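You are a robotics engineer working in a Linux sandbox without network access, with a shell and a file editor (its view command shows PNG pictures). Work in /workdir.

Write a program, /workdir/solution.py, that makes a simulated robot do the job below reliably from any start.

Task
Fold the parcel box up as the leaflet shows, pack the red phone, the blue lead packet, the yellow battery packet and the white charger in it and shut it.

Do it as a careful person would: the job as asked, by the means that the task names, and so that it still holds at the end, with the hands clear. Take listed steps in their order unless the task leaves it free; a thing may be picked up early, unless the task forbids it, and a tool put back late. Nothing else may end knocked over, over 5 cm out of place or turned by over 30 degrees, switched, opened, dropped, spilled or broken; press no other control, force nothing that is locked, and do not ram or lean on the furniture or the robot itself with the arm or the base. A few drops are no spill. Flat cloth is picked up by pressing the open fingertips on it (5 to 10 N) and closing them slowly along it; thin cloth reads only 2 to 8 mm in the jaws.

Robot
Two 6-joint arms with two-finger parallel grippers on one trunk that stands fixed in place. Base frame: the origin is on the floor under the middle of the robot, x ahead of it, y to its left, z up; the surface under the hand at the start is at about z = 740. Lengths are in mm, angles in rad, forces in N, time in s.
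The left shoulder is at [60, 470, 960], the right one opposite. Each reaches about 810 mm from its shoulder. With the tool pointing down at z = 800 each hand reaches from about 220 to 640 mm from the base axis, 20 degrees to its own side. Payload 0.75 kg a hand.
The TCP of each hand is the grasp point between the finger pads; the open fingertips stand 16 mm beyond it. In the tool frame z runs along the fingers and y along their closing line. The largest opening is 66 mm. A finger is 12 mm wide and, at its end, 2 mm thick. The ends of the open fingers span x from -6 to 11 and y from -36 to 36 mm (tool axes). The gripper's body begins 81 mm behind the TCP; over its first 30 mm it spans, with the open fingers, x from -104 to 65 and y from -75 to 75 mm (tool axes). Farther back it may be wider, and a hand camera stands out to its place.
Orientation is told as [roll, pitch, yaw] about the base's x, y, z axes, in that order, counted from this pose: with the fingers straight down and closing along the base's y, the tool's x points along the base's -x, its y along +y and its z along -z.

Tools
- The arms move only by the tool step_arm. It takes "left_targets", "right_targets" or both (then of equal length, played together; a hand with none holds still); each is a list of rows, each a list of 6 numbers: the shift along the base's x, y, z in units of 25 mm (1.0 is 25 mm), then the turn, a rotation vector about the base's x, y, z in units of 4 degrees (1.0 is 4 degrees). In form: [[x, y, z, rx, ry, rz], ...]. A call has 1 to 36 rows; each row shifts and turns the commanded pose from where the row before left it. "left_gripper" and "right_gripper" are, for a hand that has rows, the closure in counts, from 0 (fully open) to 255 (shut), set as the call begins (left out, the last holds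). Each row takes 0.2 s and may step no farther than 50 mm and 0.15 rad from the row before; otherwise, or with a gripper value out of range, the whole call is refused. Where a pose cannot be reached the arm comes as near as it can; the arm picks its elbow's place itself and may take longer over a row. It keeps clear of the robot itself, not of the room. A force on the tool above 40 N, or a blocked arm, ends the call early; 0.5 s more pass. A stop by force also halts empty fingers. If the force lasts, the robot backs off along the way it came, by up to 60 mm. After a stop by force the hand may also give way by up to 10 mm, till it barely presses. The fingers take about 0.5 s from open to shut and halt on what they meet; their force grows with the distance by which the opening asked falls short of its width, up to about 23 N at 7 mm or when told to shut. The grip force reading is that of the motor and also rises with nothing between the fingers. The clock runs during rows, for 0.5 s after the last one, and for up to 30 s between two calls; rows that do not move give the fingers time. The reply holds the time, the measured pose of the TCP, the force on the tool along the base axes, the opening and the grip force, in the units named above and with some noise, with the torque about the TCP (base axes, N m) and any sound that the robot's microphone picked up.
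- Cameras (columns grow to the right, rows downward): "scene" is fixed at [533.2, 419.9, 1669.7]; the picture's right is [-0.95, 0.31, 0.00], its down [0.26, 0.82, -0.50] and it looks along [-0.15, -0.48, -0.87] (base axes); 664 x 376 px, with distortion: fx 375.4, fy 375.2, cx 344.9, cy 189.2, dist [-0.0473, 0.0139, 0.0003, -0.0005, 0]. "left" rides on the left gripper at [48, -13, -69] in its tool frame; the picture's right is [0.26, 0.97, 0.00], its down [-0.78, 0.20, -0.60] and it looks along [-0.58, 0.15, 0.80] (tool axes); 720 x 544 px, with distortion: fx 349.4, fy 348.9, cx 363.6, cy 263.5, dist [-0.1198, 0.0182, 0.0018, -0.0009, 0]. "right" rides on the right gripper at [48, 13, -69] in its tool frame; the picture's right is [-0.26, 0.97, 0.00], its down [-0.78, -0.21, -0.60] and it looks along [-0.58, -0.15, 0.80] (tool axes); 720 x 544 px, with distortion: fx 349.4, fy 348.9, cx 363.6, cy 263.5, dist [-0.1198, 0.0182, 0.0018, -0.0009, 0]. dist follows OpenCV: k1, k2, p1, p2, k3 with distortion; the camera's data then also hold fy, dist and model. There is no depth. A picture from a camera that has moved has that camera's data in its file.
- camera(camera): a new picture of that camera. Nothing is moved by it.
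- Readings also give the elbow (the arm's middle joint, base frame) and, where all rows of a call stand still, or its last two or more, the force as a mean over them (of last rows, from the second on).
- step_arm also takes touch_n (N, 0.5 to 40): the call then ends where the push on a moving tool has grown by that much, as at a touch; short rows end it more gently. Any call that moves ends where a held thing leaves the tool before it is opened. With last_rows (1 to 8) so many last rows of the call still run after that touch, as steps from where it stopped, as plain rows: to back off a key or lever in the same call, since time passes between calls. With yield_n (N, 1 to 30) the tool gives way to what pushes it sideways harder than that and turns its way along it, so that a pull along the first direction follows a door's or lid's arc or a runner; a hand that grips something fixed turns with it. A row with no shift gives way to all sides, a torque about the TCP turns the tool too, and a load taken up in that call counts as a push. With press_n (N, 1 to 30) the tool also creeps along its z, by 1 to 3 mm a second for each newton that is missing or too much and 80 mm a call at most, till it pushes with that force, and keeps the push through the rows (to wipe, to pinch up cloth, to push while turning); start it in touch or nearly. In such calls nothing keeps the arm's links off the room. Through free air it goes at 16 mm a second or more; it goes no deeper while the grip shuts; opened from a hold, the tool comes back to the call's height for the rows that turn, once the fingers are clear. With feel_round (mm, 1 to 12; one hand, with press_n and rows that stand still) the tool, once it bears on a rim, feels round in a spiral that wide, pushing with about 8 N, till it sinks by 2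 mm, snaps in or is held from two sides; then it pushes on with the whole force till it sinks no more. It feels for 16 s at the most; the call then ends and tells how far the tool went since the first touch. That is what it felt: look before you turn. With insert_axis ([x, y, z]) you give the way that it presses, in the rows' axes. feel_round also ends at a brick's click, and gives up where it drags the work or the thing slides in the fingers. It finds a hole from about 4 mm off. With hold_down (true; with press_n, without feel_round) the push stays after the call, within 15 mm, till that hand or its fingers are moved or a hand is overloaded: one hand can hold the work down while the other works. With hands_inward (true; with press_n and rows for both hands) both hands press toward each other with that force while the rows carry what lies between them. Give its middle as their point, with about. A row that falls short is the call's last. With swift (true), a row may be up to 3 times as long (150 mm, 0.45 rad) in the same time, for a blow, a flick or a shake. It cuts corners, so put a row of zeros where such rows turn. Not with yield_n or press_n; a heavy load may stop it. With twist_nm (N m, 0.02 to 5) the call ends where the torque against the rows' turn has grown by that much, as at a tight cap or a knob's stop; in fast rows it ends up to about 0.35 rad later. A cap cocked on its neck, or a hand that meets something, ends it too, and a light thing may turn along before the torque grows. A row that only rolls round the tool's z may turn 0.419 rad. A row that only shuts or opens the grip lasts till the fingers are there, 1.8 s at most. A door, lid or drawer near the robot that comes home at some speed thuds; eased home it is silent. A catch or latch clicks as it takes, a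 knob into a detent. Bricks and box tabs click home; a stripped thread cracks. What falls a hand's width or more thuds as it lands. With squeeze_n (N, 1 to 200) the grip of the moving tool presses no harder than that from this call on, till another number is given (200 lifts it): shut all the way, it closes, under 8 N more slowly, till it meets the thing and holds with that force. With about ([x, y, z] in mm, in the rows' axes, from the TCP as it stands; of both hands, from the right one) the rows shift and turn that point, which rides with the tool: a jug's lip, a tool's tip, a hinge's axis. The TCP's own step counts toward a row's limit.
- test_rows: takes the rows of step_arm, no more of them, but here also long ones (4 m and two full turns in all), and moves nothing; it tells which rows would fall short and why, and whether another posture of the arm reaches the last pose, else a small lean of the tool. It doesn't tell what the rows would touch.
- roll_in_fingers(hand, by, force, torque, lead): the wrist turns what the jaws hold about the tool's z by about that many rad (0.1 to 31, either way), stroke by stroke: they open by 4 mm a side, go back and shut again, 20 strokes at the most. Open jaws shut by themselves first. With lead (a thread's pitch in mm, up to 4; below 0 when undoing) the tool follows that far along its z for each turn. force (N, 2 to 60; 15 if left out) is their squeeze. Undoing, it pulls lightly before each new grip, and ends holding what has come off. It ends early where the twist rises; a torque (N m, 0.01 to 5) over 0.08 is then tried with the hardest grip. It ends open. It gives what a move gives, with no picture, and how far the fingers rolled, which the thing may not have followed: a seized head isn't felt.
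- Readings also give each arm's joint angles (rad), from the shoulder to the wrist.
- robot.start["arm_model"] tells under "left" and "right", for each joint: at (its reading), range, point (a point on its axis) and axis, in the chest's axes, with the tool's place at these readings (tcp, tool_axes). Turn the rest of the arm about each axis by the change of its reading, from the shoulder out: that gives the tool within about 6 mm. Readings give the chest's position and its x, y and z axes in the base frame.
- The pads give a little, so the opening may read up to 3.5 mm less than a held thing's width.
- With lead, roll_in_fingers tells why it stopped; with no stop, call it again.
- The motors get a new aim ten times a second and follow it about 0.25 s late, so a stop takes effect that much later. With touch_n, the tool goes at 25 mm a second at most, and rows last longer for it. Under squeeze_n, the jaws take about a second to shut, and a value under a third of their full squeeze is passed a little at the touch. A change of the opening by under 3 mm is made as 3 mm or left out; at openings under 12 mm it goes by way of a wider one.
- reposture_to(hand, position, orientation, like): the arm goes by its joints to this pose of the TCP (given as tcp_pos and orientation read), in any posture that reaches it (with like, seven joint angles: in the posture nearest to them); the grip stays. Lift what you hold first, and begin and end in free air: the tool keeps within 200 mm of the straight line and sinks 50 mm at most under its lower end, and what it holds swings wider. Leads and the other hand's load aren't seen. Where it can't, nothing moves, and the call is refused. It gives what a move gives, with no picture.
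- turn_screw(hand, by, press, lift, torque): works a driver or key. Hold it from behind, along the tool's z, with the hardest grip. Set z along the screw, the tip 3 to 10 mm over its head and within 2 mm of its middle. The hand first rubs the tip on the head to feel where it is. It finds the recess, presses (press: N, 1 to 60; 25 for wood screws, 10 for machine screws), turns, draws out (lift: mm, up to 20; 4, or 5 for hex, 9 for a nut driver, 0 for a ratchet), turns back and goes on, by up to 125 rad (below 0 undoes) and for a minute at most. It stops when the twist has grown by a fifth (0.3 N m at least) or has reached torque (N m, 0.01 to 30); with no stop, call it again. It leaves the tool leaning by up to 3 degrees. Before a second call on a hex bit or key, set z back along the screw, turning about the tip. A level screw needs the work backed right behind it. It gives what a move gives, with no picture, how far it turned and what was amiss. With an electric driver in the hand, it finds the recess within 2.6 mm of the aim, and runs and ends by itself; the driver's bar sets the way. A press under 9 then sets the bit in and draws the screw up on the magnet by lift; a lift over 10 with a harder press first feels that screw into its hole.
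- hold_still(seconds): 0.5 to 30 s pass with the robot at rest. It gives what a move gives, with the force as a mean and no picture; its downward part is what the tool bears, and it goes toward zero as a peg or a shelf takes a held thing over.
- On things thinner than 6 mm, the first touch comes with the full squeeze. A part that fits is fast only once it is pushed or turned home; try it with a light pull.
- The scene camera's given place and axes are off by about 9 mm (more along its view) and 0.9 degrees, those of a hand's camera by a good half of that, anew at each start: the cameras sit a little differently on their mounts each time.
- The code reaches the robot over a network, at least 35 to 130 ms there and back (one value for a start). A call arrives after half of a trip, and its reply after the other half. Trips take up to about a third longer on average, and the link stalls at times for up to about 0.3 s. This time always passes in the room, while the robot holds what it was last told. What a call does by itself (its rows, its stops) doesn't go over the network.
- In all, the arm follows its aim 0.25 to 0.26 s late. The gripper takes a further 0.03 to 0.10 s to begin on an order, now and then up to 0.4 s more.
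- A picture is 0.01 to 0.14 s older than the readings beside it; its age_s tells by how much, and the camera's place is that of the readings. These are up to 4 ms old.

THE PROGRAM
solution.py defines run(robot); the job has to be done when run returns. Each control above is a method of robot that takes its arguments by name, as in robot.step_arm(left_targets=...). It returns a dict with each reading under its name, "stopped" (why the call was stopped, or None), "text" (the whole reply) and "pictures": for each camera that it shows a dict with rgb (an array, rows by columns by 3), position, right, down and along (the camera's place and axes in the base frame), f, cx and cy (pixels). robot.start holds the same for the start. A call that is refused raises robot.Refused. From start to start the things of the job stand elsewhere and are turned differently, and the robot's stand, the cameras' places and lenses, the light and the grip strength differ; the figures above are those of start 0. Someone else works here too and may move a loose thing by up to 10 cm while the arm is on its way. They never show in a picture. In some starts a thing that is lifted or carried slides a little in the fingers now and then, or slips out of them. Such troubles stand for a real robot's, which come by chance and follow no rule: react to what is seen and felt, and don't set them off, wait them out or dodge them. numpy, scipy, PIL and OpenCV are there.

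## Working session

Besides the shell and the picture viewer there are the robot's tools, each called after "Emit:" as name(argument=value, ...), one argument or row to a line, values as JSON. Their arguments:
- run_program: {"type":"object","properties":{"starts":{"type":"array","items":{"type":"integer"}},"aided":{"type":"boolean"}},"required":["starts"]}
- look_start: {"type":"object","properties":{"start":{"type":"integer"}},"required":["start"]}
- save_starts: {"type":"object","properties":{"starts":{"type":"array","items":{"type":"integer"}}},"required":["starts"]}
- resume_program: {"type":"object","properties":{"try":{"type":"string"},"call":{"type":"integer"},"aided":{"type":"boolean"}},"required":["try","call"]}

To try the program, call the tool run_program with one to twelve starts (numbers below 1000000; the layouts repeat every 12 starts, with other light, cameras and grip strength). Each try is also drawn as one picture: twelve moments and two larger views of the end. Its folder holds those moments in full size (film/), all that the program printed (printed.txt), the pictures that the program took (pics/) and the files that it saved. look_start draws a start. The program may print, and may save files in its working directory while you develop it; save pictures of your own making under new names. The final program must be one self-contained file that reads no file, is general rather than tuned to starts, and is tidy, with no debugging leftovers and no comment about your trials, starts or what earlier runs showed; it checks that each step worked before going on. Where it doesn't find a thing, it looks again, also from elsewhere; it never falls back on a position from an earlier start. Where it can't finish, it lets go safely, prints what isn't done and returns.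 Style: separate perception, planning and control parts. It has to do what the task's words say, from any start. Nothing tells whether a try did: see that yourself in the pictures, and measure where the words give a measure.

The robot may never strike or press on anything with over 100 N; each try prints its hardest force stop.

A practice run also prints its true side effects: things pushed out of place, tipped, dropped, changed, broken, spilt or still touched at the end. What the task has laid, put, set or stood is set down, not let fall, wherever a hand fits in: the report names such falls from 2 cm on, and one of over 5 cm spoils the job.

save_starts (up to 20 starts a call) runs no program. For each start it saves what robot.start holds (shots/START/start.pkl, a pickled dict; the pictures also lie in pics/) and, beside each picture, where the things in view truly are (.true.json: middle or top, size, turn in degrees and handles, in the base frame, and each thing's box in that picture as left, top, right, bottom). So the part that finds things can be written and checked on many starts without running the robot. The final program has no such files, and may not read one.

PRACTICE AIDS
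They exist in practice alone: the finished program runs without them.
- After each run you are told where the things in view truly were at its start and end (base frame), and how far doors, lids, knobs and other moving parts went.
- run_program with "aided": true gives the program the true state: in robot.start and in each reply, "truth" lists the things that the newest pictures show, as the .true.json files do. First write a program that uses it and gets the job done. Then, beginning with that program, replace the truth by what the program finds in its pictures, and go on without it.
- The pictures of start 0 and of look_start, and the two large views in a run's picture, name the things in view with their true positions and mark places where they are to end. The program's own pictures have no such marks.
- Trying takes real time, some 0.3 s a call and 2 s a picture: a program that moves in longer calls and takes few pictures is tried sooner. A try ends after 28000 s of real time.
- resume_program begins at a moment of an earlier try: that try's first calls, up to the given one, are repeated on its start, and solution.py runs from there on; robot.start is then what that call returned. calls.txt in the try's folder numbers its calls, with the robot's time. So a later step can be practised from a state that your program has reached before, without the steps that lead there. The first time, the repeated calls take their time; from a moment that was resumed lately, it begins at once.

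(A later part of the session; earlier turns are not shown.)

```bash
cd /workdir && wc -l src/*.py dev/*.py && ls runs | tail -12
```

```text
   312 src/a_model.py
   685 src/b_perception.py
   512 src/c_moves.py
   422 src/c_plans.py
   409 src/d_control.py
   179 src/e_job.py
     7 dev/build.py
    21 dev/cam.py
    23 dev/clear.py
    21 dev/close_ok.py
   415 dev/ctl.py
    19 dev/dry.py
    45 dev/dry2.py
    29 dev/exp_survey.py
    58 dev/flatfit.py
    77 dev/hook.py
    45 dev/kin.py
    36 dev/lib.py
    32 dev/relook.py
    12 dev/sheet.py
  3359 total
052_start1
052_start8
053_start1
053_start4
053_start7
053_start9
054_start0
054_start10
054_start4
054_start7
054_start8
054_start9
```

```bash
cd /workdir && cat src/e_job.py && cat runs/054_start7/log.txt | tail -60
```

```text
# ======================================================================================
# The job
# ======================================================================================

# Postures from which the hand cameras see the whole table: hand, place of the tip, azimuth and lean.
SURVEY = (("right", (450, -100, 1000), 180, 0), ("right", (420, -400, 1050), 90, 0), ("right", (380, -260, 1050), -90, 0),
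          ("left", (420, 60, 1000), -90, 5), ("left", (380, 330, 1040), -90, 0), ("left", (480, 200, 1040), 0, 0),
          ("left", (430, 150, 1040), 90, 0))


class Job:
    """Goes through the steps, checks each, and does again what hasn't worked."""

    def __init__(self, robot):
        self.rig, self.belief = Rig(robot), Belief()
        self.planner = Planner(self.belief)
        self.hands = Hands(self.rig, self.belief, self.planner)

    def overviews(self, stops, lower=0):
        for side, tip, azimuth, lean in stops:
            self.hands.travel(side, joints_for(side, Pose(tip - lower * UP, tool(azimuth, lean))), OPEN)
            yield self.rig.view(side)

    def survey(self):
        """Calibrates the cameras and finds the blank, the table and the things."""
        views = [self.rig.view(side, self.rig.robot.start) for side in SIDES]
        for view in views:
            self.belief.fit_fingers(view)
        prior = self.belief.x.copy(), self.belief.P.copy()
        for lower in (0, 40):
            self.belief.x, self.belief.P = prior[0].copy(), prior[1].copy()
            views = views[-2:] + list(self.overviews(SURVEY, lower))
            if self.belief.find_blank(views) > 100:
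                break
        else:
            raise Trouble("the flat box is nowhere to be seen")
        self.belief.map_table(views)
        for name in THINGS:
            self.belief.find_on_table(name, views)
        self.belief.map_table(views)

    def locate(self, name, side="left", near=None):
        """Looks for a thing that isn't known to be on the table or in the box: first near a place, then everywhere."""
        def close_views():
            for _ in self.hands.tour(side, np.r_[near[:2], self.belief.x[HEIGHT]], 3):
                yield self.hands.observe(side)[0]

        if name in self.belief.things or name in self.belief.packed:
            return
        for view in itertools.chain(close_views() if near is not None else [], self.overviews(SURVEY[::-1], 30)):
            if self.belief.find_in_box(name, [view]) or self.belief.find_on_table(name, [view]):
                return
        raise Trouble(f"the {name} is nowhere to be seen")

    def bring_near(self, name):
        """Pulls a thing to where a hand can take it, if need be; returns whether one can now."""
        if not self.planner.grasps(name):
            plan = self.planner.pull(name)
            if plan:
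                self.hands.pull(name, *plan)
        return bool(self.planner.grasps(name))

    def move_aside(self, blocked, spots):
        """Takes the first of the things that are in the way to a place clear of the box at all these spots."""
        name = next(name for k, name in enumerate(THINGS) if blocked >> k & 1)
        if not self.bring_near(name):
            raise Trouble(f"no hand can take the {name}")
        grasp, spot = self.planner.free_spot(name, self.planner.grasps(name), spots)
        frame = on_table(spot, self.belief.x[HEIGHT])
        self.hands.take(name, grasp)
        self.hands.travel(grasp.side, self.hands.joints(grasp.side, carried(frame, grasp_aim(name, grasp, CARRY))))
        self.hands.perform(set_down(name, grasp, frame), WORLD)
        self.belief.things[name] = spot

    def arrange(self, steps):
        """Brings the box to where the first step, and as many after it as can be, is within reach; returns its script."""
        drags = 0
        for _ in range(12):
            goal, script, blocked = self.planner.work_spot(steps, drags < 4)
            if script and not blocked:
                return script
            spots = [self.belief.spot]
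            if goal is not None:
                holds, way, crossed = self.planner.drag(goal)
                blocked, spots = blocked | crossed, [*way, goal]
            for side in SIDES:
                self.hands.withdraw(side)
            if blocked:
                self.move_aside(blocked, np.array(spots))
            else:
                self.hands.drag(holds, way)
                drags += 1
        raise Trouble("the box can't be brought within reach")

    def recover(self, trouble, hinges=()):
        """Lets go after a mishap and finds out how things stand."""
        print(f"Trying again: {trouble}.")
        last = {side: self.hands.tip(side).p for side in SIDES if self.hands.loads[side]}
        self.let_go()
        self.belief.loosen(SPOT, (6, 6, 3))
        self.belief.suppose({name: (-10, self.belief.angle(name), 124) for name in hinges})
        self.hands.look("left")
        self.hands.look("left", hinges)
        for name in THINGS:
            self.locate(name, *next(iter(last.items()), ()))

    def fold(self, steps):
        """Does the first of these steps."""
        step = steps[0]

        def lack():
            return max(least - self.belief.angle(name) for name, least in step.least.items())

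        for attempt in range(4):
            try:
                self.hands.perform(self.arrange(steps)(self.hands.angles))
            except Trouble as trouble:
                self.recover(trouble, list(step.least))
            if lack() <= 3 * attempt:
                return
        raise Trouble(f"could not {step.name}")

    def pack_next(self):
        """Packs the first thing that can be taken."""
        waiting = [name for name in THINGS if name not in self.belief.packed]
        name = next((name for name in waiting if self.bring_near(name)), waiting[0])
        steps = [self.planner.stow_step(other) for other in sorted(waiting, key=name.__ne__)]
        if not steps[0].options:
            raise Trouble(f"no hand can take the {name}")
        self.hands.perform(self.arrange([step for step in steps if step.options])(self.hands.angles))
        side = min(SIDES, key=lambda side: np.linalg.norm(self.hands.tip(side).p - self.belief.frame.p))
        if not self.belief.find_in_box(name, [self.hands.observe(side)[0]]):
            self.locate(name, side, self.belief.frame.p)

    def pack(self):
        for _ in range(14):
            for name in THINGS:
                self.locate(name)
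            if len(self.belief.packed) == len(THINGS):
                return
            try:
                self.pack_next()
            except Trouble as trouble:
                self.recover(trouble)
        raise Trouble("could not pack the " + " and the ".join(name for name in THINGS if name not in self.belief.packed))

    def let_go(self):
        for side in SIDES:
            self.hands.withdraw(side, OPEN)
            self.hands.loads[side] = None

    def tasks(self):
        """All that has to be done, in order, as (name, function)."""
        yield "find the box and the things", self.survey
        for k, step in enumerate(FOLDING):
            yield step.name, lambda k=k: self.fold(FOLDING[k:])
        yield "pack the things", self.pack
        for k, step in enumerate(CLOSING):
            yield step.name, lambda k=k: self.fold(CLOSING[k:])


def run(robot):
    job = Job(robot)
    tasks = list(job.tasks())
    try:
        while tasks:
            tasks[0][1]()
            del tasks[0]
        print("The box is packed and shut.")
    except (Trouble, robot.Refused) as trouble:
        print(f"Giving up: {trouble}. Not done: {'; '.join(name for name, _ in tasks)}.")
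    try:
        job.let_go()
        for side in SIDES:
            job.hands.park(side)
    except (Trouble, robot.Refused) as trouble:
        print(f"The hands stay where they are: {trouble}.")
#99   r [-29.  50.  23.] e[ 1.  2. -0.] F[ 0. -1.  2.] ff[ 1.  1. -1.] w66 g0
#100   r [-29.  51.  23.] e[ 2.  2. -0.] F[ 0. -0.  1.] ff[ 1.  1. -1.] w66 g0
#101   r [-28.  50.  23.] e[ 2.  1. -1.] F[ 3.  2. -0.] ff[0. 0. 0.] w66 g0
#102   r [-82.  49. 102.] e[ 2. -0. -0.] F[10.  5. -1.] ff[0. 0. 0.] w66 g0
#103 look r BAD d[8. 4. 1.] rs=88 rbe=-21 rfe=-21 ls=16(90?) lbe=0(-20?) lfe=0(-20?)
#105 look r BAD d[8. 4. 1.] rs=88 rbe=-21 rfe=-21 ls=16(90?) lbe=0(-20?) lfe=0(-20?)
#107 look r BAD d[8. 4. 1.] rs=88 rbe=-21 rfe=-21 ls=16(90?) lbe=0(-20?) lfe=0(-20?)
#109 look r ok d[7. 6. 1.] rs=88 rbe=-21 rfe=-21 ls=16(38) lbe=0(-8) lfe=0(-20?)
#109 hold [('left', 'base', 18, -68.0, 90.0, 33, 0)] [ 401. -160.  181.]
#111 look r ok d[6. 5. 1.] rs=88 rbe=-21 rfe=-21 ls=16(36) lbe=0(-7) lfe=-0(-20?)
#112   r [-122.   55.   35.] e[-1.  0.  0.] F[-2. -1.  3.] ff[0. 0. 0.] w66 g0
#113   r [-31.  55.  25.] e[-0.  0.  1.] F[-4. -1.  2.] ff[0. 0. 0.] w66 g0
#114   r [-28.  56.  22.] e[ 3.  1. -2.] F[-3. -1.  2.] ff[ 0. -0. -1.] w66 g0
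#115   r [-28.  56.  22.] e[ 3.  1. -2.] F[ 2.  1. -2.] ff[-1. -1.  0.] w66 g0
#116   r [-33.  53.  26.] e[-2. -2.  3.] F[ 0. -0. -4.] ff[-3. -1.  2.] w66 g0
#117   r [-31.  57.  24.] e[-0.  1.  1.] F[3. 2. 3.] ff[-1. -0. -0.] w66 g0
#118   r [-31.  57.  24.] e[-0.  2.  0.] F[3. 1. 3.] ff[-1. -0. -0.] w66 g0
#119   r [-31.  57.  24.] e[-0.  2.  0.] F[2. 2. 2.] ff[-1. -0. -0.] w66 g0
#120   r [-30.  57.  23.] e[ 1.  2. -0.] F[-3. -3.  2.] ff[0. 0. 0.] w66 g0
#121   r [-83.  57. 103.] e[0. 1. 1.] F[10.  6.  0.] ff[0. 0. 0.] w66 g0
#122 look r ok d[6. 5. 1.] rs=88 rbe=-21 rfe=-21 ls=16(50) lbe=0(-20?) lfe=-0(-20?)
#122 hold [('left', 'base', 18, -68.0, 90.0, 33, 0)] [ 400. -161.  181.]
#124 look r ok d[6. 5. 1.] rs=88 rbe=-21 rfe=-21 ls=16(49) lbe=0(-3) lfe=-0(-20?)
#125   r [-114.   56.   43.] e[-1.  1. -0.] F[-4. -1.  4.] ff[0. 0. 0.] w66 g0
#126   r [-32.  54.  26.] e[-1. -1.  2.] F[-4. -2.  2.] ff[0. 0. 0.] w66 g0
#127   r [-28.  56.  20.] e[ 3.  1. -4.] F[ 0. -1.  2.] ff[ 1.  0. -2.] w66 g0
#128   r [-31.  55.  23.] e[ 0. -1. -0.] F[-1.  0. -3.] ff[-1. -0.  0.] w66 g0
#129   r [-31.  54.  24.] e[-0. -1.  0.] F[ 0.  0. -4.] ff[-1. -0.  0.] w66 g0
#130   r [-32.  54.  25.] e[-1. -1.  1.] F[ 0. -0. -3.] ff[-1. -0.  0.] w66 g0
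#131   r [-31.  54.  25.] e[-1. -1.  2.] F[ 2.  1. -0.] ff[-0.  0. -1.] w66 g0
#132   r [-31.  55.  24.] e[0. 0. 1.] F[-1. -1.  1.] ff[ 0.  1. -2.] w66 g0
#133   r [-30.  56.  24.] e[0. 1. 0.] F[-0. -1.  2.] ff[ 0.  1. -2.] w66 g0
#134   r [-31.  56.  24.] e[0. 0. 0.] F[ 2.  1. -2.] ff[0. 0. 0.] w66 g0
#135   r [-84.  56. 102.] e[-0.  1. -0.] F[ 8.  5. -0.] ff[0. 0. 0.] w66 g0
#136 look r ok d[5. 5. 1.] rs=88 rbe=-20 rfe=-21 ls=16(50) lbe=0(-20?) lfe=-0(-20?)
#136 hold [('left', 'base', 18, -68.0, 90.0, 33, 0)] [ 399. -161.  181.]
#138 look r ok d[6. 5. 1.] rs=88 rbe=-20 rfe=-21 ls=16(50) lbe=0(-3) lfe=-0(-20?)
#139   r [-114.   56.   42.] e[-1.  1. -1.] F[-5. -2.  3.] ff[0. 0. 0.] w66 g0
#140   r [-31.  55.  26.] e[-0. -1.  2.] F[-4. -3.  2.] ff[0. 0. 0.] w66 g0
#141   r [-28.  56.  20.] e[ 3.  1. -3.] F[-1. -0.  2.] ff[ 1.  0. -2.] w66 g0
#142   r [-30.  55.  23.] e[ 1. -0. -1.] F[-1.  0. -4.] ff[-1. -0. -0.] w66 g0
#143   r [-31.  55.  23.] e[ 0. -1. -0.] F[-2. -0. -3.] ff[-1. -0. -0.] w66 g0
#144   r [-31.  54.  24.] e[-0. -1.  0.] F[-2. -1. -4.] ff[-1. -0. -0.] w66 g0
#145   r [-31.  54.  24.] e[-1. -1.  1.] F[-1. -2. -4.] ff[-1. -0. -0.] w66 g0
#146   r [-31.  54.  24.] e[ 0. -1.  1.] F[-2. -1. -3.] ff[0. 0. 0.] w66 g0
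#147   r [-84.  55. 103.] e[-0. -0.  0.] F[ 9.  5. -1.] ff[0. 0. 0.] w66 g0
#148 look r ok d[5. 5. 1.] rs=88(85) rbe=-20 rfe=-21 ls=16(50) lbe=0(-20?) lfe=-0(-20?)
FAILED Traceback (most recent call last):
  File "prog", line 2588, in dev_run
    f()
    ~^^
  File "prog", line 2498, in <lambda>
    yield step.name, lambda k=k: self.fold(FOLDING[k:])
                                 ~~~~~~~~~^^^^^^^^^^^^^
  File "prog", line 2463, in fold
    raise Trouble(f"could not {step.name}")
prog.Trouble: could not fold up the left side

== end #148 t537
#149   l [  16. -113.   82.] e[-0.  0. -1.] F[-7.  9. -4.] ff[0. 0. 0.] w66 g0
```

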